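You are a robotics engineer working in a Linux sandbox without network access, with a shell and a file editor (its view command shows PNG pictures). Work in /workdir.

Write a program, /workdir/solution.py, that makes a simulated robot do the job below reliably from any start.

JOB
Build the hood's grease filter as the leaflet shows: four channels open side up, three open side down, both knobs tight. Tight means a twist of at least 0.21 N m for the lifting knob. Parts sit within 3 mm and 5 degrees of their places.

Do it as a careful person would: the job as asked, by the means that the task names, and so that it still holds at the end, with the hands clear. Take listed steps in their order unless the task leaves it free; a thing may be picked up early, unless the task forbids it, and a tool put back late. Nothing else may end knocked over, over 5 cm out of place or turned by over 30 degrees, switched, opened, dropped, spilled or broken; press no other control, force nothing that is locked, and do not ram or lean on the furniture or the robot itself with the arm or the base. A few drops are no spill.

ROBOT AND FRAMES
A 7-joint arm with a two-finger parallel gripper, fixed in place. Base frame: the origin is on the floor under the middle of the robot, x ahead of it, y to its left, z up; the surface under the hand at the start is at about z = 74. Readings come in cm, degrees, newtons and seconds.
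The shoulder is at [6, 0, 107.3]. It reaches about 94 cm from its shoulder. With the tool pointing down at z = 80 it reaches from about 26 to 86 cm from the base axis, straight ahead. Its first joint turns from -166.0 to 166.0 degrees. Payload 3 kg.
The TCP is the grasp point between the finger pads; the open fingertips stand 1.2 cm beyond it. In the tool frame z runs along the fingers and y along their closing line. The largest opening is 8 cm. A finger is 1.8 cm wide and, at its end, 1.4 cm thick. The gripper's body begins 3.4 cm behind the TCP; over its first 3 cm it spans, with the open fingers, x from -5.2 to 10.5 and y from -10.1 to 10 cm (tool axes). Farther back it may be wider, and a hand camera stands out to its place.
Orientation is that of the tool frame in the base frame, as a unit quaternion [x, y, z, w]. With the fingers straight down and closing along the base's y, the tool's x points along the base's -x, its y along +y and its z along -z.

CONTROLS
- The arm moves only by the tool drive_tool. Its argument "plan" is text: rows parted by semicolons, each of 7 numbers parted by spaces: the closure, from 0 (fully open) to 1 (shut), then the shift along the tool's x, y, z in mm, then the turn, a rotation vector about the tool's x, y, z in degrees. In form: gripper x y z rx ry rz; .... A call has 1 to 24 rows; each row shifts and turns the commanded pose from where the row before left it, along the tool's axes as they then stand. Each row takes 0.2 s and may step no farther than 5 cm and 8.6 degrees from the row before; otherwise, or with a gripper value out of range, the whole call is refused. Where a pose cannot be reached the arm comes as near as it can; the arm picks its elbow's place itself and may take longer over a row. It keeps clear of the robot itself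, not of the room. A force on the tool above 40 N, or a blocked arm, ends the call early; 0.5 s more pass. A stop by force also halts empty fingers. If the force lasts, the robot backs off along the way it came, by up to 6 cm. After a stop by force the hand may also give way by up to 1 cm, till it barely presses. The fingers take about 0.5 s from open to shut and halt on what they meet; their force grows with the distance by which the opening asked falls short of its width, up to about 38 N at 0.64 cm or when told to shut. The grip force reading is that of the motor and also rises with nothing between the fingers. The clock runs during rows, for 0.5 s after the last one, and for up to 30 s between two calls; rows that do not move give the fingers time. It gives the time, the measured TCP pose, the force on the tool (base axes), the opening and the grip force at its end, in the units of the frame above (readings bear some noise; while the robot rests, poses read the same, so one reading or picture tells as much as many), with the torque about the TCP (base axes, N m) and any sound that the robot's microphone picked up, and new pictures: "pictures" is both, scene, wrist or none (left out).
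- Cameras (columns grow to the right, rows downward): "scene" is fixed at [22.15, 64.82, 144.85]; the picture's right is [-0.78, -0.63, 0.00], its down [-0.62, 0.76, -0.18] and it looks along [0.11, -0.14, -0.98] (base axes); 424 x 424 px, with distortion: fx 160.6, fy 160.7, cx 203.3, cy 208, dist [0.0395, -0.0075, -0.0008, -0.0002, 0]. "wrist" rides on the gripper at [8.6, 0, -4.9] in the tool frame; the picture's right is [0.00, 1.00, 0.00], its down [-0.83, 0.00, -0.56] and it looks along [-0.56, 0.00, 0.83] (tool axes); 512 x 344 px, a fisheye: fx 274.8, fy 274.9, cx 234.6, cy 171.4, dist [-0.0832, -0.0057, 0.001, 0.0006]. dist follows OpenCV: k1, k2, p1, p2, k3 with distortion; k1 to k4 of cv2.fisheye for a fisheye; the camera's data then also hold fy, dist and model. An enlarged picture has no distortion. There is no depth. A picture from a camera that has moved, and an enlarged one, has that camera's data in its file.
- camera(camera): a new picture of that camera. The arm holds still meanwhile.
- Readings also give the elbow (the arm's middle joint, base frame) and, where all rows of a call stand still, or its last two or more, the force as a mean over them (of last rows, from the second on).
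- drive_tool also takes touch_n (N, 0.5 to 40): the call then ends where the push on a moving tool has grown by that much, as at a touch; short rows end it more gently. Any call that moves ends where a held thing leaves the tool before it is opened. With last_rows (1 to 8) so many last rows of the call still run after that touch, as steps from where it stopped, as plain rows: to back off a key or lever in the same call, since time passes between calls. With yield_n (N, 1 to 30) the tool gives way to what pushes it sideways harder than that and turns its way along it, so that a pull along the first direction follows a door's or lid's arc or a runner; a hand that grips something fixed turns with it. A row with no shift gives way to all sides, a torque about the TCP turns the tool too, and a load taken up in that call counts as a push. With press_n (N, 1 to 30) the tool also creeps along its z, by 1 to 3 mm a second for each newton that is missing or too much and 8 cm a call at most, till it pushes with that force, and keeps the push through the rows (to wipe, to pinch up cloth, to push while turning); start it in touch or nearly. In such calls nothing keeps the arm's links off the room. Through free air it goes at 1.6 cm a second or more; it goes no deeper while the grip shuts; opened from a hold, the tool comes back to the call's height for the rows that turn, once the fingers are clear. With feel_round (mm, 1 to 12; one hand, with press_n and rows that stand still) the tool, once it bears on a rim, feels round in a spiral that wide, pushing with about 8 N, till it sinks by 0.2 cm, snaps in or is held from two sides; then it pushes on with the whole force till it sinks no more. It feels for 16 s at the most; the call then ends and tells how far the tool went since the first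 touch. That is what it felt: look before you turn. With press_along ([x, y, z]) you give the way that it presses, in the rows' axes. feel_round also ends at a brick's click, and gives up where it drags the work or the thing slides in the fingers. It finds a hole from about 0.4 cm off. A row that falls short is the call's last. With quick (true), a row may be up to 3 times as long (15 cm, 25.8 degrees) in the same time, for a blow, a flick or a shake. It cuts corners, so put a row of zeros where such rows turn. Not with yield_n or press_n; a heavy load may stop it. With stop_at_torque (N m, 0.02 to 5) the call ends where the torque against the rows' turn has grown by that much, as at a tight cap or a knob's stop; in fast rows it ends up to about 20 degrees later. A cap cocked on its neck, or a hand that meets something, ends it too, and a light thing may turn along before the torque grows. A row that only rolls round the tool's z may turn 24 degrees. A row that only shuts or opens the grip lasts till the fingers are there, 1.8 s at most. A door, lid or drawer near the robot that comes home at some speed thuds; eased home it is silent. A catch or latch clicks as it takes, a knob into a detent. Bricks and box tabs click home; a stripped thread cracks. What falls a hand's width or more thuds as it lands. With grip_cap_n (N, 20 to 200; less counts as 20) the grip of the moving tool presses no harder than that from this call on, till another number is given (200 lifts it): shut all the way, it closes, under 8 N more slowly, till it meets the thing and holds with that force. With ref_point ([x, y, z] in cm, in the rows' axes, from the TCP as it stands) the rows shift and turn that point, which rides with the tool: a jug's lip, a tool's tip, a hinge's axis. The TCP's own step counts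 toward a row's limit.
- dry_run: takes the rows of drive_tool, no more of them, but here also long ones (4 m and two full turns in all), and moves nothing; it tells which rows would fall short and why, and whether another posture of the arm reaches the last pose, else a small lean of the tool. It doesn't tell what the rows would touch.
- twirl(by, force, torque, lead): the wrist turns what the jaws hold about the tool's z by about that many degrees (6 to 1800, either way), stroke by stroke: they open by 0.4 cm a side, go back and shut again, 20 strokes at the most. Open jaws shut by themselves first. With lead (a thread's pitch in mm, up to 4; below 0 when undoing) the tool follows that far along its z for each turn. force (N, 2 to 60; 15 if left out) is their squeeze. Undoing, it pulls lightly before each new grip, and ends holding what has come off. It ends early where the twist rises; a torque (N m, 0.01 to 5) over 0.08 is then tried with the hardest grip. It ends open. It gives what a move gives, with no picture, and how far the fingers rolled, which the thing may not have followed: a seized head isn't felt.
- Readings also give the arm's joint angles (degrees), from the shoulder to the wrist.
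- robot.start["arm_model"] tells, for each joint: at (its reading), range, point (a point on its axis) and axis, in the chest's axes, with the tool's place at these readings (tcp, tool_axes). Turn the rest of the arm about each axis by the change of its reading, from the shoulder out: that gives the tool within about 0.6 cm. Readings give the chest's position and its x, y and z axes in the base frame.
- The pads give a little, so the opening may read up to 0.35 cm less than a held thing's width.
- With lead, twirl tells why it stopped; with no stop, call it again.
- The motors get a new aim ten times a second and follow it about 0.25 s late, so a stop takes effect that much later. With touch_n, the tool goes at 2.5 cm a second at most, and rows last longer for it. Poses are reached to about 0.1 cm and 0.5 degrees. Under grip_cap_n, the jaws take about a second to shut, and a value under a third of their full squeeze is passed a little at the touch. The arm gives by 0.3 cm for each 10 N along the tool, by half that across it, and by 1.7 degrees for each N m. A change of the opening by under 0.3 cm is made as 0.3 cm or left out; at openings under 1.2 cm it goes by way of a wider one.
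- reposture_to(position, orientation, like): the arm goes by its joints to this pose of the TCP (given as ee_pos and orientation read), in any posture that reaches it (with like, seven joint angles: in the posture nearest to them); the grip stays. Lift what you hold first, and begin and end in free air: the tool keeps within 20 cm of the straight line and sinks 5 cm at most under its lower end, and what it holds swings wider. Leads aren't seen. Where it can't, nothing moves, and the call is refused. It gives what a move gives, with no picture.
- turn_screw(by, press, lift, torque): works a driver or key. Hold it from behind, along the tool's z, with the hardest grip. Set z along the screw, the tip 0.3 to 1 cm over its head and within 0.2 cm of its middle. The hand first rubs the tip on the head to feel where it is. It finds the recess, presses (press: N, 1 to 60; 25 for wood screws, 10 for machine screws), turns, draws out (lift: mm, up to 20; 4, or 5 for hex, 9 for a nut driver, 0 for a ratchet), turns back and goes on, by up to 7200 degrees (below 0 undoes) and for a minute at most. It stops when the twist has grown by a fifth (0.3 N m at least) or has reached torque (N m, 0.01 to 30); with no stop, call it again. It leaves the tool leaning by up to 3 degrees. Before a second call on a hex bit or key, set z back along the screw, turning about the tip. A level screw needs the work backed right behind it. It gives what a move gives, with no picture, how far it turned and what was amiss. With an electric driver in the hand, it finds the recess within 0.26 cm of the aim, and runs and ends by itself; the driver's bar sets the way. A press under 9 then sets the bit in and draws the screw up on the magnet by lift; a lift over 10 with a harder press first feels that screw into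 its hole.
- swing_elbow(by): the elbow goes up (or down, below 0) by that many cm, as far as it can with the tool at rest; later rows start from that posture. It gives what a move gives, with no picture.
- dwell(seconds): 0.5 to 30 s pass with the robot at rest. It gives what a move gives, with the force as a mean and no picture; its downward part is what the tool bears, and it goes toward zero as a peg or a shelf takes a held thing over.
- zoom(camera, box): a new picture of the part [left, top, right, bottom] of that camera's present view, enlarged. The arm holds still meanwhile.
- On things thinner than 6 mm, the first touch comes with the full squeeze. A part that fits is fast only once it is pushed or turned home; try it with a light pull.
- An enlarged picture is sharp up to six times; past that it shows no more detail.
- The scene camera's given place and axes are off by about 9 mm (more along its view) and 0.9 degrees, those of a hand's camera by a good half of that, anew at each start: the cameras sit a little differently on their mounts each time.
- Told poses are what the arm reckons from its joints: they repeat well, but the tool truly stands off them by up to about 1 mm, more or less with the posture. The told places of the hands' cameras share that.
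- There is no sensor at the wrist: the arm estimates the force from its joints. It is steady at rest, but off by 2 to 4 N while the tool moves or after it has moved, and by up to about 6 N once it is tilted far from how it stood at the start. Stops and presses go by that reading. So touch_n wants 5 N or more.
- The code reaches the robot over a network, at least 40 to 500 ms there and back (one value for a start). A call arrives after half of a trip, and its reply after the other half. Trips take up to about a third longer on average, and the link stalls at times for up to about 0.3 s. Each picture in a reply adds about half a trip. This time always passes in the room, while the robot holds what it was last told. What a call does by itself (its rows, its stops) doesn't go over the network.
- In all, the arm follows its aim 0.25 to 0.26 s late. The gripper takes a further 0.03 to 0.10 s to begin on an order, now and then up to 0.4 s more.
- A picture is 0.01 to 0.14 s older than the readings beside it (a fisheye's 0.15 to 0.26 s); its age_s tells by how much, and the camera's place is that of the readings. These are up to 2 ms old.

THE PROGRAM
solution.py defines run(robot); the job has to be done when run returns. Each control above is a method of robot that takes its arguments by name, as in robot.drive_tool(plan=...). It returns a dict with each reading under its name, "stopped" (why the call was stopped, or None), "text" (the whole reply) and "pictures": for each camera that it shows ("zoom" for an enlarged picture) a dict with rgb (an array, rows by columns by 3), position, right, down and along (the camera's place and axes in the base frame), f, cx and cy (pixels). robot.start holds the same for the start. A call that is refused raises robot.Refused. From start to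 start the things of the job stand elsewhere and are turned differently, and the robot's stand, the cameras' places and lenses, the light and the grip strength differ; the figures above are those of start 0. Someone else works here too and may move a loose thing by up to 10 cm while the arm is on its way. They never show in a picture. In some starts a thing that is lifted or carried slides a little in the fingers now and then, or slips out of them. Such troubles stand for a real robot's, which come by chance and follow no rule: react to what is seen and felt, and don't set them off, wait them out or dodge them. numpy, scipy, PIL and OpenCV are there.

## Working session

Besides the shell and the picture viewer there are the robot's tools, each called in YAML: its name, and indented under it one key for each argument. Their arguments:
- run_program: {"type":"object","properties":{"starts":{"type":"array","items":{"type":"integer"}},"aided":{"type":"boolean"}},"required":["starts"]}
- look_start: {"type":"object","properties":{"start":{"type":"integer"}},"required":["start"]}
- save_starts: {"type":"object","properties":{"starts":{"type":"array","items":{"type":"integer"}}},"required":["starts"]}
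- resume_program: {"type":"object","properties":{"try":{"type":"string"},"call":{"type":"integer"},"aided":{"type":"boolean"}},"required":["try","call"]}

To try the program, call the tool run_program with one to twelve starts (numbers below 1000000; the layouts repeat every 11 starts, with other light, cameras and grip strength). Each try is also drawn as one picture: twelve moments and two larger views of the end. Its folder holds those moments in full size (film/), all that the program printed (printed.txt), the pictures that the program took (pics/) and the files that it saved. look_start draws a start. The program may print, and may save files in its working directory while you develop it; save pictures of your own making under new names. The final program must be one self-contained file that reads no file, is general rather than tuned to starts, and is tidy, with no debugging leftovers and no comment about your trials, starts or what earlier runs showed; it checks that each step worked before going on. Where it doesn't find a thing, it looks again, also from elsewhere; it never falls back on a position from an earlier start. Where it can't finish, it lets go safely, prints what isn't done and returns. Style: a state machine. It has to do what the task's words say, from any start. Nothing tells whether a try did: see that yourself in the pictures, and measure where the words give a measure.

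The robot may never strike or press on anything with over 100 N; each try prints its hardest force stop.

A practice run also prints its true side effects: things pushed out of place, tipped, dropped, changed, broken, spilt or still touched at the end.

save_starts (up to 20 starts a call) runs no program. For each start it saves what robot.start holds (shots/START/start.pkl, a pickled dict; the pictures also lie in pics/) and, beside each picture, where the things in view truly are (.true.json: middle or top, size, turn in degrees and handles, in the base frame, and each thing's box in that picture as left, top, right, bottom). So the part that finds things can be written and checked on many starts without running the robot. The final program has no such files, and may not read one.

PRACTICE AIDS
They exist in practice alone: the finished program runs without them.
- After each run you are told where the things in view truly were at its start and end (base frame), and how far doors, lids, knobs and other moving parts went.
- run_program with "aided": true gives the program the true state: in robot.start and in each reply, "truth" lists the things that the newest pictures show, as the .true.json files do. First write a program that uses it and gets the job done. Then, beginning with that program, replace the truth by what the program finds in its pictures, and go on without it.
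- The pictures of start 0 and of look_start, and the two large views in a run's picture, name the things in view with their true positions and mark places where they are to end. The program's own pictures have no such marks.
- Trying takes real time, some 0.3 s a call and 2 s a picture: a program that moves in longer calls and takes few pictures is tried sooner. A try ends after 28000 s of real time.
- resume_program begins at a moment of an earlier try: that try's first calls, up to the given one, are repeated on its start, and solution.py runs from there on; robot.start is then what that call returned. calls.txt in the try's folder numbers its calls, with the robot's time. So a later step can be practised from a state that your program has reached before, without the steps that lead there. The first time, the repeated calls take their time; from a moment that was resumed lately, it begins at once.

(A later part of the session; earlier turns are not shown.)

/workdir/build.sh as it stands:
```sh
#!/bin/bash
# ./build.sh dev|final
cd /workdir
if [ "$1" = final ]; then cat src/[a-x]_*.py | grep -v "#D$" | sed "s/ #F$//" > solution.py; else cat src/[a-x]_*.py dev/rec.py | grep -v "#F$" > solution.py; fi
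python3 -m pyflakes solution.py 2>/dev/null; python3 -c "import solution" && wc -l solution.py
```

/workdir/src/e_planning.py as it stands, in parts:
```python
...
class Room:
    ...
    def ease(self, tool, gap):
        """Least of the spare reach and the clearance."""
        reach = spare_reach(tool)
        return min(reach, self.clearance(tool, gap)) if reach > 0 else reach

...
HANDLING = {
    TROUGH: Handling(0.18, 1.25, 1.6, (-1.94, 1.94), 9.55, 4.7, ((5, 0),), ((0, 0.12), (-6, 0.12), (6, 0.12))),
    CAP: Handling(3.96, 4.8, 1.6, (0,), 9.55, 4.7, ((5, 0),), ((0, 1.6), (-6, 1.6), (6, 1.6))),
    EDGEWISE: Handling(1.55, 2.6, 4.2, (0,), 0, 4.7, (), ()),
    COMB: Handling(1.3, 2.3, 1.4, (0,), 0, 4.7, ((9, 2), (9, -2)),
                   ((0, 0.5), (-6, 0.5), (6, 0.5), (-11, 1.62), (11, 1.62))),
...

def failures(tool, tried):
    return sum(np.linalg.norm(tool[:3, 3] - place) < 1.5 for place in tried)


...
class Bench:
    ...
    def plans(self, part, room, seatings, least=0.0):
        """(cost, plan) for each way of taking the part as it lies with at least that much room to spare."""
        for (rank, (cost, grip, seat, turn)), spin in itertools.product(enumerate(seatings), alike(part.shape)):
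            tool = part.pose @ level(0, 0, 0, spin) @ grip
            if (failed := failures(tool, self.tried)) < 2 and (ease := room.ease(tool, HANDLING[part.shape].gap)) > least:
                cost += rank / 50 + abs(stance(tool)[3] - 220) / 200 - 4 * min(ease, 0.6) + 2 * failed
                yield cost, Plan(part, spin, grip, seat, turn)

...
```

```bash
cd /workdir; cat src/a_geometry.py src/b_shapes.py src/f_arm.py
```

```text
"""Builds the hood's grease filter in the leaflet's order.

Four channels open side up, two spacer combs, three channels open side down, two end rails, two knobs.
Everything is found with the hand camera, by fitting edge models of the parts to its pictures.
Lengths are in cm; a pose is a 4 x 4 matrix in the base frame.
"""
import enum
import itertools
from dataclasses import dataclass

import cv2
import numpy as np
from scipy.ndimage import maximum_filter
from scipy.spatial.transform import Rotation

TABLE = 74.0
UP = np.array([0.0, 0.0, 1.0])


# ---------------------------------------------------------------- poses

def pose_of(position=(0, 0, 0), rotation=np.eye(3)):
    pose = np.eye(4)
    pose[:3, :3], pose[:3, 3] = rotation, position
    return pose


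def turned(degrees):
    """Rotation matrix of a rotation vector given in degrees."""
    return cv2.Rodrigues(np.radians(np.asarray(degrees, float)))[0]


def turn_of(rotation):
    return Rotation.from_matrix(rotation[:3, :3]).as_rotvec(degrees=True)


def nudge(step):
    """Pose of a shift (first three numbers) and a turn (last three)."""
    return pose_of(step[:3], turned(step[3:]))


def level(x, y, z, yaw):
    return nudge([x, y, z, 0, 0, yaw])


def raised(pose, by):
    return level(0, 0, by, 0) @ pose


def inverse(pose):
    return pose_of(-pose[:3, 3] @ pose[:3, :3], pose[:3, :3].T)


def moved(pose, points):
    return np.asarray(points, float) @ pose[:3, :3].T + pose[:3, 3]


def heading(vector):
    return np.degrees(np.arctan2(vector[1], vector[0]))


def pointing(position, way, roll):
    """The pose whose x runs that way and which is rolled about it."""
    rise = heading([np.hypot(way[0], way[1]), way[2]])
    return level(*position, heading(way)) @ nudge([0, 0, 0, 0, -rise, 0]) @ nudge([0, 0, 0, roll, 0, 0])


def direction(degrees):
    return np.array([np.cos(np.radians(degrees)), np.sin(np.radians(degrees)), 0.0])


def span(low, high, step):
    return np.linspace(low, high, int(np.ceil((high - low) / step - 1e-9)) + 1)


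def box_distance(points, boxes):
    """Distance of each point from the nearest of the boxes; negative inside one."""
    beyond = np.maximum(boxes[None, :, 0] - points[:, None], points[:, None] - boxes[None, :, 1])
    return (np.linalg.norm(np.maximum(beyond, 0), axis=2) + np.minimum(beyond.max(axis=2), 0)).min(axis=1)


def blocked(eye, points, boxes, beyond=False):
    """Whether the sight line to each point (or on through it) passes through one of the boxes."""
    rays = points - eye
    rays[np.abs(rays) < 1e-9] = 1e-9
    first = (boxes[:, 0, None] + 0.01 - eye) / rays
    second = (boxes[:, 1, None] - 0.01 - eye) / rays
    enter, leave = np.minimum(first, second).max(axis=2), np.maximum(first, second).min(axis=2)
    return ((leave > np.maximum(enter, 0)) & (beyond | (enter < 0.998))).any(axis=0)


# ---------------------------------------------------------------- what the things look like

def box(x0, x1, y0, y1, z0, z1):
    return np.sort([[x0, y0, z0], [x1, y1, z1]], axis=0)


def disc(size, z0, z1):
    """Boxes that fill a disc of that radius."""
    return [box(-x, x, -y, y, z0, z1) for x, y, _ in (size * direction(a) for a in range(10, 90, 10))]


def line(start, end, outward, spacing=0.4):
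    """Samples along an edge: rows of point, tangent and the direction away from the face that it bounds."""
    start, end = np.array(start, float), np.array(end, float)
    length = np.linalg.norm(end - start)
    count = max(1, round(length / spacing))
    return [[*(start + (end - start) * (i + 0.5) / count), *((end - start) / length), *outward] for i in range(count)]


def sides(x, y, z, spacing=0.4):
    return [row for s in (-1, 1) for row in line((-x, s * y, z), (x, s * y, z), (0, s, 0), spacing)]


def ends(x, y, z, spacing=0.15):
    return [row for s in (-1, 1) for row in line((s * x, -y, z), (s * x, y, z), (s, 0, 0), spacing)]


def ring(x, y, z, radius, count, facing=1, rise=0):
    return [[*([x, y, z] + radius * direction(a)), *direction(a + 90), *(facing * direction(a) + rise * UP)]
            for a in np.arange(count) * 360 / count]


def shifted(rows, x, y):
    return list(np.array(rows) + [x, y, 0, 0, 0, 0, 0, 0, 0])


def box_edges(boxes):
    rows = []
    for (low, high), axis, first, second in itertools.product(boxes, range(3), (0, 1), (0, 1)):
        start, outward = low.copy(), np.zeros(3)
        for other, far in (((axis + 1) % 3, first), ((axis + 2) % 3, second)):
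            start[other], outward[other] = (high if far else low)[other], 0.7 if far else -0.7
        end = start.copy()
        end[axis] = high[axis]
        rows += line(start, end, outward, 0.1 if axis else 0.3)
    return rows


class Shape:
    """A thing as boxes (they hide and obstruct) and edges (they are fitted), standing on its origin.

    least is the support in the pictures from which it counts as seen. With outline, only the edges of its
    silhouette show. berth is the room that the arm leaves it.
    """

    def __init__(self, name, colour, least, boxes, edges, outline=False, berth=0.1, grain=0.7):
        self.name, self.colour, self.least, self.outline, self.berth = name, colour, least, outline, berth
        self.boxes, self.edges = np.array(boxes, float), np.array(edges, float)
        self.size = self.boxes[:, 1].max(axis=0) - self.boxes[:, 0].min(axis=0)
        self.tops = np.array([(x, y, high[2]) for low, high in self.boxes
                              for x in span(low[0], high[0], grain) for y in span(low[1], high[1], grain)])
        self.crest = self.tops[self.tops[:, 2] > self.size[2] - 0.01]
        lengthwise = self.edges[np.abs(self.edges[:, 3]) > 0.999]
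        places, counts = np.unique(lengthwise[:, 1:3], axis=0, return_counts=True)
        self.lines = places[counts > 40]  # y and z of the long edges
        self.cloud = np.vstack([self.tops, self.tops[::3] * [1, 1, 0]])
        self.bulk = np.array([corner for low, high in self.boxes if (high - low).max() > 2.5
                              for corner in itertools.product(*zip(low, high))])


def frame_shape():
    boxes, edges = [], sides(12.7, 11.87, 4.1) + ends(13.1, 8.2, 4.1, 0.4)
    for s in (-1, 1):
        boxes += [box(-13.1, 13.1, s * 9.75, s * 11.87, 0, 4.1), box(-12.8, 12.8, s * 7.2, s * 9.7, 0, 0.3),
                  box(s * 12.8, s * 13.1, -11.9, 11.9, 0, 4.1), box(-0.3, 0.3, s * 10.5, s * 11.1, 4.1, 6.5)]
        edges += line((-12.6, s * 9.83, 4.1), (12.6, s * 9.83, 4.1), (0, -s, 0))
        edges += line((-12.6, s * 7.2, 0.3), (12.6, s * 7.2, 0.3), (0, -s, 0))
        edges += line((s * 12.84, -8.2, 4.1), (s * 12.84, 8.2, 4.1), (-s, 0, 0))
        for t in (-1, 1):
            boxes += [box(t * 12.8, t * 13.1, s * 8.3, s * 11.9, 4.1, 4.7),
                      box(t * 9.7, t * 10.3, s * 10.5, s * 11.1, 4.1, 4.8)]
            edges += line((t * 13.1, s * 8.4, 4.7), (t * 13.1, s * 11.8, 4.7), (t, 0, 0))
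        for x in (-6, 0, 6):
            boxes.append(box(x - 0.7, x + 0.7, s * 7.8, s * 9.55, 0.3, 1.12))
            edges += shifted(ends(0.705, 0.8, 1.12, 0.25) + sides(0.65, 0.865, 1.12, 0.25), x, s * 8.665)
    return Shape('frame', 'metal', 0.6, boxes, edges, berth=0.25)


def leaflet_shape():
    boxes = [box(-21, 21, 13.4 * k / 14, 20.5 - 7 * k / 14, 0, 26.5 * k / 14) for k in range(1, 15)]
    edges = line((-21, 0, 0.1), (21, 0, 0.1), (0, -1, 0), 0.8)
    for s in (-1, 1):
        edges += line((s * 21, 0, 0.1), (s * 21, 13.4, 26.5), (s, 0, 0), 0.8)
    return Shape('leaflet', 'paper', 0.4, boxes, edges, berth=2.0, grain=3.0)


CHANNEL_WALLS = [box(-9.55, 9.55, s * 1.88, s * 2.0, 0, 1.6) for s in (-1, 1)]
COMB_BOXES = [box(-12.7, 12.7, -0.7, 0.7, 0, 0.5)] + [box(s * a, s * b, -0.7, 0.7, 0.5, 1.62)
                                                       for s in (-1, 1) for a, b in ((2.1, 3.9), (8.1, 12.7))]
FRAME = frame_shape()
LEAFLET = leaflet_shape()
TROUGH = Shape('channel (open side up)', 'metal', 0.48, CHANNEL_WALLS + [box(-9.55, 9.55, -2, 2, 0, 0.12)],
               sides(9.4, 2.0, 1.6) + sides(9.4, 1.88, 0.12) + ends(9.55, 1.8, 0.12))
CAP = Shape('channel (open side down)', 'metal', 0.58, CHANNEL_WALLS + [box(-9.55, 9.55, -2, 2, 1.48, 1.6)],
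            sides(9.4, 1.93, 1.6) + ends(9.53, 1.8, 1.6))
EDGEWISE = Shape('channel (on its side)', 'metal', 0.58,
                 [box(-9.55, 9.55, -0.8, y, z0, z1) for y, z0, z1 in ((0.8, 0, 0.12), (-0.68, 0, 4), (0.8, 3.88, 4))],
                 sides(9.4, 0.8, 4) + ends(9.55, 0.7, 4) + shifted(sides(9.4, 0.74, 0.12, 0.2), 0, 0.06))
COMB = Shape('spacer comb', 'red', 0.5, COMB_BOXES, box_edges(COMB_BOXES), outline=True)
TOPPLED_BOXES = [np.sort(corners[:, [0, 2, 1]] + [0, -0.25, 0.7], axis=0) for corners in COMB_BOXES]
TOPPLED = Shape('spacer comb (on its side)', 'red', 0.52, TOPPLED_BOXES, box_edges(TOPPLED_BOXES), outline=True)
RAIL = Shape('end rail', 'metal', 0.55, [box(-12.7, 12.7, -1.8, 1.8, 0, 0.9)],
             sides(12.5, 1.8, 0.9) + ends(12.7, 1.6, 0.9)
             + [row for x in (-10, 0, 10) for row in ring(x, 0.7, 0.9, 0.37, 12, -1)])
KNOB = Shape('lifting knob', 'black', 0.72, disc(1.44, 0.5, 1.8) + disc(0.88, 0, 0.5),
             ring(0, 0, 1.8, 1.44, 42, rise=1) + ring(0, 0, 0.5, 1.44, 42, rise=-1) + ring(0, 0, 0, 0.88, 26, rise=-1),
             outline=True)


def assembled(seats):
    """The frame with the parts in those seats, as one shape. Of their edges only the rails' are fixed enough to fit."""
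    boxes = [np.sort(moved(seat.pose, corners), axis=0) for seat in seats for corners in seat.shape.boxes]
    edges = [np.r_[moved(seat.pose, row[:3]), (row[3:].reshape(2, 3) @ seat.pose[:3, :3].T).ravel()]
             for seat in seats if seat.shape is RAIL for row in RAIL.edges]
    return Shape('frame', 'metal', 0.5, [*FRAME.boxes, *boxes], [*FRAME.edges, *edges], berth=FRAME.berth)


@dataclass(eq=False)
class Thing:
    """A shape at a pose. margin is by how much its support in the pictures exceeded what the shape needs."""
    shape: Shape
    pose: np.ndarray
    margin: float = 0.0

    @property
    def place(self):
        return self.pose[:3, 3]


# ---------------------------------------------------------------- driving the arm

TORQUE = 0.3
LOOKOUT_JOINTS = (-31, 0, 155, 0, 55, 0)


class Arm:
    """Moves the tool through poses given in the base frame, and keeps track of what the motors aim at."""

    def __init__(self, robot):
        self.robot, self.eye, self.opening = robot, Eye(robot.start), 8.0
        self.note(robot.start)
        self.aim = self.tool

    def note(self, reply):
        self.reply, self.tool, self.gap = reply, tool_pose(reply), reply['finger_gap']
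        return reply

    def drive(self, rows, opening=None, look=False, **options):
        """Runs rows of shifts (mm) and turns along the tool's axes; returns False if they were stopped."""
        self.opening = self.opening if opening is None else opening
        for first in range(0, len(rows), 24):
            if look and first + 24 >= len(rows):
                options['pictures'] = 'wrist'
            plan = '; '.join(' '.join(f'{value:.3f}' for value in (1 - self.opening / 8, *row))
                             for row in rows[first:first + 24])
            if self.note(self.robot.drive_tool(plan=plan, **options))['stopped']:
                self.aim = self.tool
                return False
        return True

    def arrive(self, pose):
        """Takes the pose for the motors' aim, unless the tool has fallen short of it."""
        shift, turn = self.miss(pose)
        self.aim = self.tool if np.linalg.norm(shift) > 0.3 or np.linalg.norm(turn) > 1.5 else pose

    def follow(self, poses, opening=None, step=4.5, rest=3, **options):
        """Drives through the poses; returns False if the move was stopped."""
        rows, last = [], self.aim
        for pose in poses:
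            shift, turn = pose[:3, 3] - last[:3, 3], turn_of(inverse(last) @ pose)
            count = int(max(1, np.ceil(np.linalg.norm(shift) / step), np.ceil(np.linalg.norm(turn) / 8)))
            rows += [[*(10 * shift / count @ last[:3, :3] @ turned(turn * k / count)), *(turn / count)]
                     for k in range(count)]
            last = pose
        if done := self.drive(rows + [[0] * 6] * rest, opening, **options):
            self.arrive(last)
        return done

    def roll(self, by, step=23, **options):
        """Turns the tool about its own axis; returns False if the turn was stopped."""
        goal, count = self.aim @ level(0, 0, 0, by), int(abs(by) / step) + 1
        if done := self.drive([[0, 0, 0, 0, 0, by / count]] * count, **options):
            self.arrive(goal)
        return done

    def go(self, pose, **options):
        """Drives straight to the pose, and corrects the reckoned aim a little by where the tool arrives."""
        arrived = self.follow([pose], **options)
        self.aim = self.beside(self.aim, 0.3, *self.miss(self.aim))
        return arrived

    def miss(self, pose):
        return self.tool[:3, 3] - pose[:3, 3], turn_of(self.tool @ inverse(pose))

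    @staticmethod
    def beside(pose, share, shift, turn):
        return pose_of(pose[:3, 3] + share * shift, turned(share * turn) @ pose[:3, :3])

    def settle(self, pose, within, length=0):
        """Works the tool onto the pose, in small steps, until a part of that length would lie right at both ends."""
        self.go(pose)
        for _ in range(8):
            ends = [[-length / 2, 0, 0], [length / 2, 0, 0]]
            if np.linalg.norm((moved(self.tool, ends) - moved(pose, ends))[:, :2], axis=1).max() < within:
                break
            self.follow([self.beside(self.aim, -0.6, *self.miss(pose))], rest=2)
        self.aim = pose

    def lower(self, by, step=0.4, look=False):
        """Goes straight down until the tool touches something; returns whether it did."""
        start = self.aim
        step = max(step, by / 20)  # a single call, so that the touch can't fall between two
        touched = not self.go(raised(start, -by), touch_n=7, step=step, look=look)
        if touched and np.linalg.norm(self.miss(start)[0][:2]) < 0.3:
            self.aim = raised(start, self.tool[2, 3] - start[2, 3])
        return touched

    def press(self, **options):
        """Bears lightly on what is in the way and eases off again; with feel_round it feels round meanwhile."""
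        if self.follow([], rest=8, press_n=8, **options):
            self.drive([[0, 0, -2, 0, 0, 0], [0] * 6])
        self.aim = self.tool

    def grip(self, opening):
        self.follow([], opening=opening, rest=4)

    def twirl(self, by, squeeze):
        """Screws on what stands between the fingers; returns why that ended early, or an empty text."""
        reply = self.note(self.robot.twirl(by=by, lead=1, force=squeeze, torque=TORQUE))
        self.aim, self.opening = self.tool, self.gap
        log('twirl', reply['fingers rolled'], reply['strokes'], reply['stopped'], reply['moment'], self.tool[:3, 3], reply['time_s']) #D
        return reply['stopped'] or ''

    def look(self):
        if 'wrist' not in self.reply['pictures']:
            self.follow([], rest=1, look=True)
        return View(self.eye, self.reply)

    def twisted(self):
        """Whether the elbow has drifted to one side, which takes the first joint towards its stop."""
        return abs(self.reply['joint angles'][2]) > 35

    def cramped(self, pose):
        """Whether the tool has fallen short of the pose, or the first joint is near its stop."""
        shift, turn = self.miss(pose)
        return np.linalg.norm(shift) > 1 or np.linalg.norm(turn) > 4 or abs(self.reply['joint angles'][0]) > 150

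    def untwist(self, pose):
        """Goes to a lookout pose by the joints, with the elbow straight up; returns whether there was such a way."""
        try:
            self.note(self.robot.reposture_to(position=list(pose[:3, 3]), like=[azimuth(pose[:3, 3]), *LOOKOUT_JOINTS],
                                              orientation=list(Rotation.from_matrix(pose[:3, :3]).as_quat())))
        except self.robot.Refused:
            return False
        self.arrive(pose)
        return True
```

```bash
cd /workdir; python3 - <<'E'
p='src/e_planning.py'
s=open(p).read()
old="""            if (failed := failures(tool, self.tried)) < 2 and (ease := room.ease(tool, HANDLING[part.shape].gap)) > least:
"""
new="""            failed = failures(tool, self.tried)
            if failed < 2 and (ease := room.ease(tool, HANDLING[part.shape].gap)) > least:
"""
assert old in s
s=s.replace(old,new)
old="""def failures(tool, tried):
"""
new="""def failures(tool, tried):
    \"\"\"How many of the tried places lie at the tool's.\"\"\"
"""
assert old in s
s=s.replace(old,new)
open(p,'w').write(s)
E
./build.sh final; awk 'length>120' solution.py; cp solution.py tmp/solution_cand1.py; ./build.sh dev; cat dev/drops3.py >> solution.py; python3 -c "import solution"
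```

```text
1726 solution.py
1797 solution.py
```

run_program:
  starts: [12,16,19]
  aided: true

```text
start 12: the program ran to its end; ended at 1270 s after 430 calls; force stops 0; side effects: none; picture: runs/052_start12/film.png
truly, at the start (base frame, cm): filter frame middle [40.3, 46.5, 77.2], turned -46.0 degrees; baffle channel middle [20.6, 54.4, 74.8], turned -51.0 degrees; baffle channel middle [52.4, 22.3, 74.8], turned -46.0 degrees; baffle channel middle [11.3, 65.0, 74.8], turned -47.0 degrees; baffle channel middle [1.4, 76.8, 74.8], turned -135.0 degrees; baffle channel middle [48.8, 28.3, 74.8], turned 135.0 degrees; baffle channel middle [15.9, 61.2, 74.8], turned 135.0 degrees; baffle channel middle [58.7, 15.7, 74.8], turned 130.0 degrees; spacer comb middle [22.8, 72.4, 74.8], turned -47.0 degrees; end rail middle [66.7, 31.9, 74.4], turned -54.0 degrees; spacer comb middle [36.1, 74.2, 74.8], turned -55.0 degrees; end rail middle [75.2, 33.4, 74.4], turned 135.0 degrees; lifting knob middle [59.2, 6.6, 74.9], turned 150.0 degrees; lifting knob middle [81.9, 41.1, 74.9], turned 76.0 degrees
truly, at the end (base frame, cm): filter frame middle [40.4, 46.5, 77.2], turned -46.0 degrees; baffle channel middle [42.6, 44.4, 75.1], turned 134.0 degrees; baffle channel middle [34.2, 53.1, 75.1], turned -46.0 degrees; baffle channel middle [38.3, 48.8, 75.1], turned -46.0 degrees; baffle channel middle [46.7, 40.1, 75.1], turned 134.0 degrees; baffle channel middle [36.2, 51.0, 77.2], turned 135.0 degrees; baffle channel middle [40.5, 46.6, 77.2], turned 134.0 degrees; baffle channel middle [53.7, 22.7, 74.8], turned -48.0 degrees; spacer comb middle [36.1, 42.4, 76.7], turned -46.0 degrees; end rail middle [66.7, 31.9, 74.4], turned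 -54.0 degrees; spacer comb middle [44.7, 50.8, 76.7], turned -46.0 degrees; end rail middle [75.2, 33.4, 74.4], turned 135.0 degrees; lifting knob middle [81.9, 41.1, 74.9], turned 76.0 degrees; leaflet middle [65.1, 69.9, 87.3], turned -51.0 degrees
Not fitted: channel (open side down), end rail, end rail, lifting knob, lifting knob

start 16: the program ran to its end; ended at 1052 s after 400 calls; force stops 1, the hardest at 40 N; side effects: none; picture: runs/052_start16/film.png
truly, at the start (base frame, cm): 
truly, at the end (base frame, cm): filter frame middle [28.5, 39.4, 77.2], turned -46.0 degrees; baffle channel middle [30.8, 37.3, 75.1], turned 134.0 degrees; baffle channel middle [22.3, 46.1, 75.1], turned 134.0 degrees; baffle channel middle [26.5, 41.7, 75.1], turned -46.0 degrees; baffle channel middle [34.9, 33.0, 75.1], turned 134.0 degrees; baffle channel middle [32.8, 35.1, 77.2], turned 134.0 degrees; baffle channel middle [24.4, 43.8, 77.2], turned 134.0 degrees; baffle channel middle [28.6, 39.5, 77.2], turned 134.0 degrees; spacer comb middle [24.2, 35.3, 76.7], turned -46.0 degrees; end rail middle [21.3, 32.5, 78.6], turned 134.0 degrees; spacer comb middle [32.8, 43.6, 76.7], turned 134.0 degrees; end rail middle [35.7, 46.4, 78.6], turned -46.0 degrees; lifting knob middle [61.1, 3.7, 74.9], turned 31.0 degrees; lifting knob middle [53.2, -4.1, 74.9], turned -142.0 degrees; leaflet middle [47.3, 61.6, 87.3], turned -42.0 degrees
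Not fitted: lifting knob, lifting knob

start 19: the program ran to its end; ended at 1026 s after 419 calls; force stops 0; side effects: none; picture: runs/052_start19/film.png
truly, at the start (base frame, cm): 
truly, at the end (base frame, cm): filter frame middle [47.5, 9.1, 77.2], turned 4.0 degrees; baffle channel middle [50.5, 9.3, 75.1], turned -177.0 degrees; baffle channel middle [38.5, 8.5, 75.1], turned 4.0 degrees; baffle channel middle [44.6, 9.0, 75.1], turned -176.0 degrees; baffle channel middle [56.5, 9.7, 75.1], turned -176.0 degrees; baffle channel middle [41.5, 8.8, 77.2], turned -176.0 degrees; baffle channel middle [53.4, 9.6, 77.2], turned -176.0 degrees; baffle channel middle [47.5, 9.2, 77.2], turned -176.0 degrees; spacer comb middle [47.1, 15.1, 76.7], turned 4.0 degrees; end rail middle [48.2, -1.0, 78.6], turned -176.0 degrees; spacer comb middle [48.0, 3.1, 76.7], turned 4.0 degrees; end rail middle [46.9, 19.1, 78.6], turned 4.0 degrees; lifting knob middle [34.7, -36.4, 74.9], turned 163.0 degrees; lifting knob middle [51.8, -40.5, 74.9], turned 62.0 degrees
Not fitted: lifting knob, lifting knob
```

```bash
cd /workdir; grep -n -v "^.*\(again\|held\|frame \|gripped\)" runs/052_start12/log.txt | tail -90 | cut -c1-260
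```

```text
166:264 draw channel (open side down) [48.79 28.24 76.80 165.00 -0.00 0.00] 3 [-5.10 -3.40 0.00]
168:268 pressed 0.01 [1.50 -0.80 -2.10]
169:269 drawn -0.01 [2.50 1.90 7.50] None
171:271 == CHOOSE 7
172:271 == PICK 7
177:280 == CARRY 7
178:281 DROP channel (open side down) [-6.12 -4.97 8.36 -0.40 -0.04 -90.20]
179:283 LOST [30.89 45.75 84.05 67.90 -166.33 -0.18] [-6.04 -7.36 10.05 127.24 -126.81 0.04] None
180:283 SETBACK The channel (open side down) slipped out of the fingers.
181:283 == SEARCH 7
182:289 stray down)0.26 down)0.26 down)0.26 down)0.26 down)0.26
183:289 found channel (open side down) [32.64 47.51 76.95 -16.67 -3.88 -135.07] [-6.08 -4.88 2.95 -12.03 -8.74 -89.60] 0.26 6
184:289 truth ('baffle channel', [32.8, 47.7, 77.7], 166, 134.0) ('baffle channel', [40.4, 46.6, 77.2], 180, 134.0)
185:289 == RESCUE 7
186:289 rescue [27.17 42.07 80.40 160.88 -2.09 13.23] [8.30 0.00 1.60 180.00 0.00 0.00] 5.00 0.55
187:295 reached d[-0.04 -0.02 0.06 -0.03 0.28 -0.08] [0.30 -0.40 -1.30]
188:296 rescue grip 3.98 [1.50 -0.70 -2.40]
189:299 == PUT_DOWN 7
190:299 park [16.52 52.17 74.00 -0.00 -0.00 -150.00]
191:302 parked d[-0.05 0.08 0.03 -0.05 -0.25 0.20] 3.98
192:306 == CHOOSE 7
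193:306 == PICK 7
198:314 == CARRY 7
201:315 == INSERT 7
202:327 inserted channel (open side down) [-6.00 0.00 2.40] -0.03 0.02 d[-0.03 0.09 0.03 0.00 -0.02 -0.09] [1.50 -2.10 0.60]
203:328 == VERIFY 7
204:331 verify 2 d[-0.01 -0.05 0.01 -1.04 0.24 0.46] 0.14 0.57
205:331 == CHOOSE 8
206:331 SETBACK No channel (open side down) is in sight.
207:331 == SURVEY 8
208:332 untwist [55.80 -19.90 -52.40 138.00 -18.70 56.30 14.60]
209:339 parts 0.85 e up)[53.7 22.7]0.41  rail[66.8 31.9]0.35  rail[75.3 33.5]0.29  knob[59.3  6.5]0.16  knob[82.1 41.3]0.15
210:339 == CHOOSE 8
211:339 SETBACK No channel (open side down) is in sight.
212:339 == SURVEY 8
213:347 parts 0.81 e up)[53.7 22.7]0.39  rail[66.8 31.9]0.30  rail[75.4 33.5]0.22  knob[59.2  6.5]0.18  knob[82.4 41.3]0.11 e up)[-13.1  71.2]0.05
214:347 == CHOOSE 8
215:347 SETBACK No channel (open side down) is in sight.
216:347 == SURVEY 8
217:352 parts 0.82 e up)[53.7 22.7]0.38  rail[66.8 31.9]0.32  rail[75.5 33.5]0.24  knob[59.3  6.5]0.17  knob[82.5 41.3]0.11 e up)[-12.9  82.5]0.07 e up)[-12.7  71.1]0.03  knob[-17.1  20.8]0.02
218:352 == CHOOSE 8
219:352 SETBACK No channel (open side down) is in sight.
220:352 == SURVEY 8
221:357 untwist [55.80 -15.40 38.20 138.40 11.70 54.40 -8.60]
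222:360 parts 0.85 e up)[53.6 22.7]0.41  rail[66.7 31.9]0.35  rail[75.3 33.5]0.29  knob[59.2  6.6]0.17  knob[82.1 41.3]0.15
223:360 == CHOOSE 8
224:360 SETBACK No channel (open side down) is in sight.
225:360 == SURVEY 8
226:362 untwist [12.10 -45.00 -40.30 156.70 -30.40 64.10 24.90]
227:370 parts 0.82 e up)[53.6 22.7]0.38  rail[66.7 31.9]0.30  rail[75.3 33.5]0.21  knob[59.2  6.6]0.19  knob[82.2 41.3]0.10 e up)[-13.4  71.4]0.04
228:370 == CHOOSE 8
229:370 SETBACK No channel (open side down) is in sight.
230:370 == SURVEY 8
231:375 parts 0.82 e up)[53.7 22.7]0.38  rail[66.8 31.9]0.32  rail[75.4 33.5]0.23  knob[59.3  6.5]0.17  knob[82.2 41.3]0.10 e up)[-12.8  82.4]0.06 e up)[-12.8  71.2]0.02  knob[-17.   20.8]0.01
232:375 == CHOOSE 8
233:375 SETBACK No channel (open side down) is in sight.
234:375 == SURVEY 8
235:375 untwist [58.70 -37.30 35.50 154.40 24.10 59.80 -19.40]
236:382 untwist [50.90 -16.60 42.90 138.30 13.50 54.80 -10.30]
237:385 parts 0.85 e up)[53.7 22.7]0.42  rail[66.8 31.9]0.36  rail[75.4 33.5]0.29  knob[59.3  6.5]0.16  knob[82.1 41.3]0.15
238:385 == CHOOSE 8
239:385 SETBACK No channel (open side down) is in sight.
240:385 == SURVEY 8
241:387 untwist [12.10 -44.90 -40.30 156.80 -30.70 64.10 25.20]
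242:395 parts 0.82 e up)[53.7 22.7]0.37  rail[66.8 31.9]0.29  rail[75.4 33.5]0.21  knob[59.3  6.5]0.18  knob[82.4 41.4]0.10 e up)[-12.8  82.4]0.08 down)[-12.   69.9]0.01
243:395 == CHOOSE 8
244:395 == PICK 8
246:396 SETBACK The channel (open side down) is not where it was.
247:396 == SURVEY 8
248:396 untwist [75.00 50.10 35.70 88.20 -34.30 53.10 -13.10]
249:405 untwist [54.60 -44.30 39.30 156.80 29.50 63.60 -24.20]
250:408 parts 0.82 e up)[53.7 22.7]0.39  rail[66.7 31.9]0.30  rail[75.3 33.5]0.23  knob[59.3  6.6]0.18  knob[82.2 41.3]0.12 down)[-12.  70.]0.01
251:408 == CHOOSE 8
252:408 SETBACK No channel (open side down) is in sight.
253:408 == SURVEY 8
254:413 parts 0.82 e up)[53.8 22.7]0.36  rail[66.9 31.9]0.31  rail[75.5 33.5]0.23  knob[59.4  6.5]0.17  knob[82.5 41.4]0.11 e up)[-12.9  71.2]0.03
255:413 == CHOOSE 8
256:413 SETBACK No channel (open side down) is in sight.
257:413 == SURVEY 8
258:414 untwist [41.30 -15.70 -38.70 138.60 -11.90 54.00 9.10]
259:421 parts 0.85 e up)[53.6 22.7]0.43  rail[66.7 31.9]0.36  rail[75.3 33.4]0.30  knob[59.2  6.5]0.17  knob[82.2 41.3]0.15
260:421 == CHOOSE 8
261:421 SETBACK No channel (open side down) is in sight.
262:421 == SURVEY 8
263:429 parts 0.82 e up)[53.7 22.7]0.39  rail[66.8 31.9]0.30  rail[75.4 33.4]0.22  knob[59.3  6.5]0.18  knob[82.3 41.3]0.11 e up)[-13.3  71.4]0.04
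264:429 == CHOOSE 8
265:429 SETBACK No channel (open side down) is in sight.
266:429 == FINISH 8
267:430 real time 1288.87 robot time 1270.20 NoneType: None
268:
```

View /workdir/runs/052_start12/film.png

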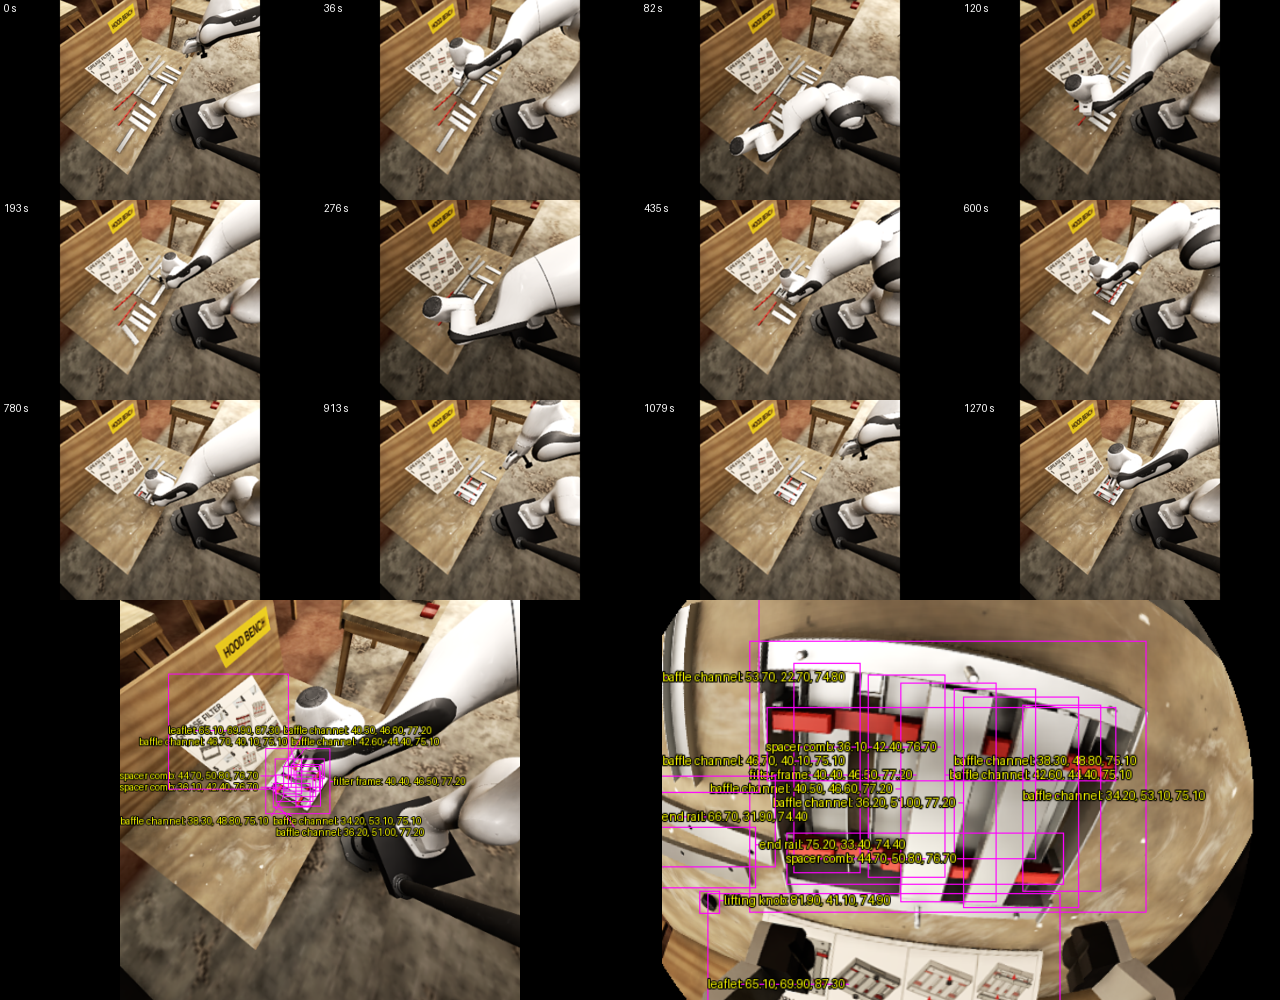

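```bash
cd /workdir; grep -n -E "parts|DROP|found|truth|rescue|SETBACK|park" runs/052_start12/log.txt | head -50 | cut -c1-330
```

```text
6:21 parts 0.86 e up)[52.4 22.3]0.41 e up)[20.6 54.5]0.41 down)[16.  61.1]0.35 down)[48.7 28.2]0.34 down)[58.7 15.7]0.34 e up)[11.3 65.1]0.32  rail[66.7 31.9]0.31  comb[22.9 72.7]0.28  comb[36.4 74.6]0.23  rail[75.3 33.5]0.23  knob[59.3  6.5]0.17  knob[82.2 41.3]0.11 e up)[ 1.2 77.2]0.06  knob[-17.   20.7]0.03 e up)[-12.8  71.2]
14:30 DROP channel (open side up) [-19.65 -5.39 8.64 -0.34 -0.16 -64.86]
16:32 SETBACK The channel (open side up) slipped out of the fingers.
19:38 found channel (open side up) [23.04 56.82 75.70 -0.58 1.05 -108.24] [-19.47 -5.21 1.70 -0.85 0.67 -62.29] 0.36 6
20:38 truth ('baffle channel', [58.7, 15.7, 74.8], 180, 130.0) ('baffle channel', [48.8, 28.3, 74.8], 180, 135.0) ('baffle channel', [15.9, 61.2, 74.8], 180, 135.0)
22:38 rescue [21.22 57.41 77.33 176.61 -1.02 -0.12] [0.00 -1.94 1.60 180.00 0.00 0.00] 1.45 0.43
25:46 rescue grip 0.20 [-0.20 -1.60 0.70]
27:49 park [4.78 72.76 74.00 0.00 0.00 30.00]
28:52 parked d[-0.01 -0.02 -0.03 0.14 -0.08 0.20] 0.20
49:87 DROP channel (open side up) [-25.13 -5.11 8.54 -0.09 -0.18 15.70]
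51:89 SETBACK The channel (open side up) slipped out of the fingers.
54:96 found channel (open side up) [19.23 60.98 75.69 -0.24 0.01 -30.59] [-25.07 -5.16 1.69 -0.22 -0.08 15.45] 0.28 6
55:96 truth ('baffle channel', [58.7, 15.7, 74.8], 180, 130.0) ('baffle channel', [48.8, 28.3, 74.8], 180, 135.0) ('baffle channel', [15.9, 61.2, 74.8], 180, 135.0)
57:96 rescue [18.24 59.32 77.30 251.07 -0.23 0.05] [0.00 -1.94 1.60 180.00 0.00 0.00] 1.45 0.39
59:102 rescue grip 0.20 [0.90 -1.90 1.30]
61:105 park [4.78 72.76 74.00 0.00 0.00 30.00]
62:108 parked d[0.07 -0.09 -0.09 0.30 0.20 0.45] 0.20
144:237 DROP channel (open side down) [21.00 -6.95 8.50 -0.32 -0.26 -92.50]
146:239 SETBACK The channel (open side down) slipped out of the fingers.
149:245 found channel (open side up) [53.65 22.62 74.04 0.55 -1.09 -137.97] [26.44 -7.00 0.04 0.80 -0.68 -91.91] 0.41 6
150:245 truth
178:281 DROP channel (open side down) [-6.12 -4.97 8.36 -0.40 -0.04 -90.20]
180:283 SETBACK The channel (open side down) slipped out of the fingers.
183:289 found channel (open side down) [32.64 47.51 76.95 -16.67 -3.88 -135.07] [-6.08 -4.88 2.95 -12.03 -8.74 -89.60] 0.26 6
184:289 truth ('baffle channel', [32.8, 47.7, 77.7], 166, 134.0) ('baffle channel', [40.4, 46.6, 77.2], 180, 134.0)
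186:289 rescue [27.17 42.07 80.40 160.88 -2.09 13.23] [8.30 0.00 1.60 180.00 0.00 0.00] 5.00 0.55
188:296 rescue grip 3.98 [1.50 -0.70 -2.40]
190:299 park [16.52 52.17 74.00 -0.00 -0.00 -150.00]
191:302 parked d[-0.05 0.08 0.03 -0.05 -0.25 0.20] 3.98
206:331 SETBACK No channel (open side down) is in sight.
209:339 parts 0.85 e up)[53.7 22.7]0.41  rail[66.8 31.9]0.35  rail[75.3 33.5]0.29  knob[59.3  6.5]0.16  knob[82.1 41.3]0.15
211:339 SETBACK No channel (open side down) is in sight.
213:347 parts 0.81 e up)[53.7 22.7]0.39  rail[66.8 31.9]0.30  rail[75.4 33.5]0.22  knob[59.2  6.5]0.18  knob[82.4 41.3]0.11 e up)[-13.1  71.2]0.05
215:347 SETBACK No channel (open side down) is in sight.
217:352 parts 0.82 e up)[53.7 22.7]0.38  rail[66.8 31.9]0.32  rail[75.5 33.5]0.24  knob[59.3  6.5]0.17  knob[82.5 41.3]0.11 e up)[-12.9  82.5]0.07 e up)[-12.7  71.1]0.03  knob[-17.1  20.8]0.02
219:352 SETBACK No channel (open side down) is in sight.
222:360 parts 0.85 e up)[53.6 22.7]0.41  rail[66.7 31.9]0.35  rail[75.3 33.5]0.29  knob[59.2  6.6]0.17  knob[82.1 41.3]0.15
224:360 SETBACK No channel (open side down) is in sight.
227:370 parts 0.82 e up)[53.6 22.7]0.38  rail[66.7 31.9]0.30  rail[75.3 33.5]0.21  knob[59.2  6.6]0.19  knob[82.2 41.3]0.10 e up)[-13.4  71.4]0.04
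229:370 SETBACK No channel (open side down) is in sight.
231:375 parts 0.82 e up)[53.7 22.7]0.38  rail[66.8 31.9]0.32  rail[75.4 33.5]0.23  knob[59.3  6.5]0.17  knob[82.2 41.3]0.10 e up)[-12.8  82.4]0.06 e up)[-12.8  71.2]0.02  knob[-17.   20.8]0.01
233:375 SETBACK No channel (open side down) is in sight.
237:385 parts 0.85 e up)[53.7 22.7]0.42  rail[66.8 31.9]0.36  rail[75.4 33.5]0.29  knob[59.3  6.5]0.16  knob[82.1 41.3]0.15
239:385 SETBACK No channel (open side down) is in sight.
242:395 parts 0.82 e up)[53.7 22.7]0.37  rail[66.8 31.9]0.29  rail[75.4 33.5]0.21  knob[59.3  6.5]0.18  knob[82.4 41.4]0.10 e up)[-12.8  82.4]0.08 down)[-12.   69.9]0.01
246:396 SETBACK The channel (open side down) is not where it was.
250:408 parts 0.82 e up)[53.7 22.7]0.39  rail[66.7 31.9]0.30  rail[75.3 33.5]0.23  knob[59.3  6.6]0.18  knob[82.2 41.3]0.12 down)[-12.  70.]0.01
252:408 SETBACK No channel (open side down) is in sight.
254:413 parts 0.82 e up)[53.8 22.7]0.36  rail[66.9 31.9]0.31  rail[75.5 33.5]0.23  knob[59.4  6.5]0.17  knob[82.5 41.4]0.11 e up)[-12.9  71.2]0.03
256:413 SETBACK No channel (open side down) is in sight.
```

```bash
cd /workdir; ./build.sh final; cmp solution.py tmp/solution_cand1.py; rm -rf tmp/src_cand1; cp -r src tmp/src_cand1; grep -h "slipped out" runs/0[2-4]*/printed.txt | sort | uniq -c
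```

```text
1726 solution.py
      2 The channel (open side down) slipped out of the fingers.
      3 The channel (open side up) slipped out of the fingers.
      3 The end rail slipped out of the fingers.
      1 The spacer comb slipped out of the fingers.
```

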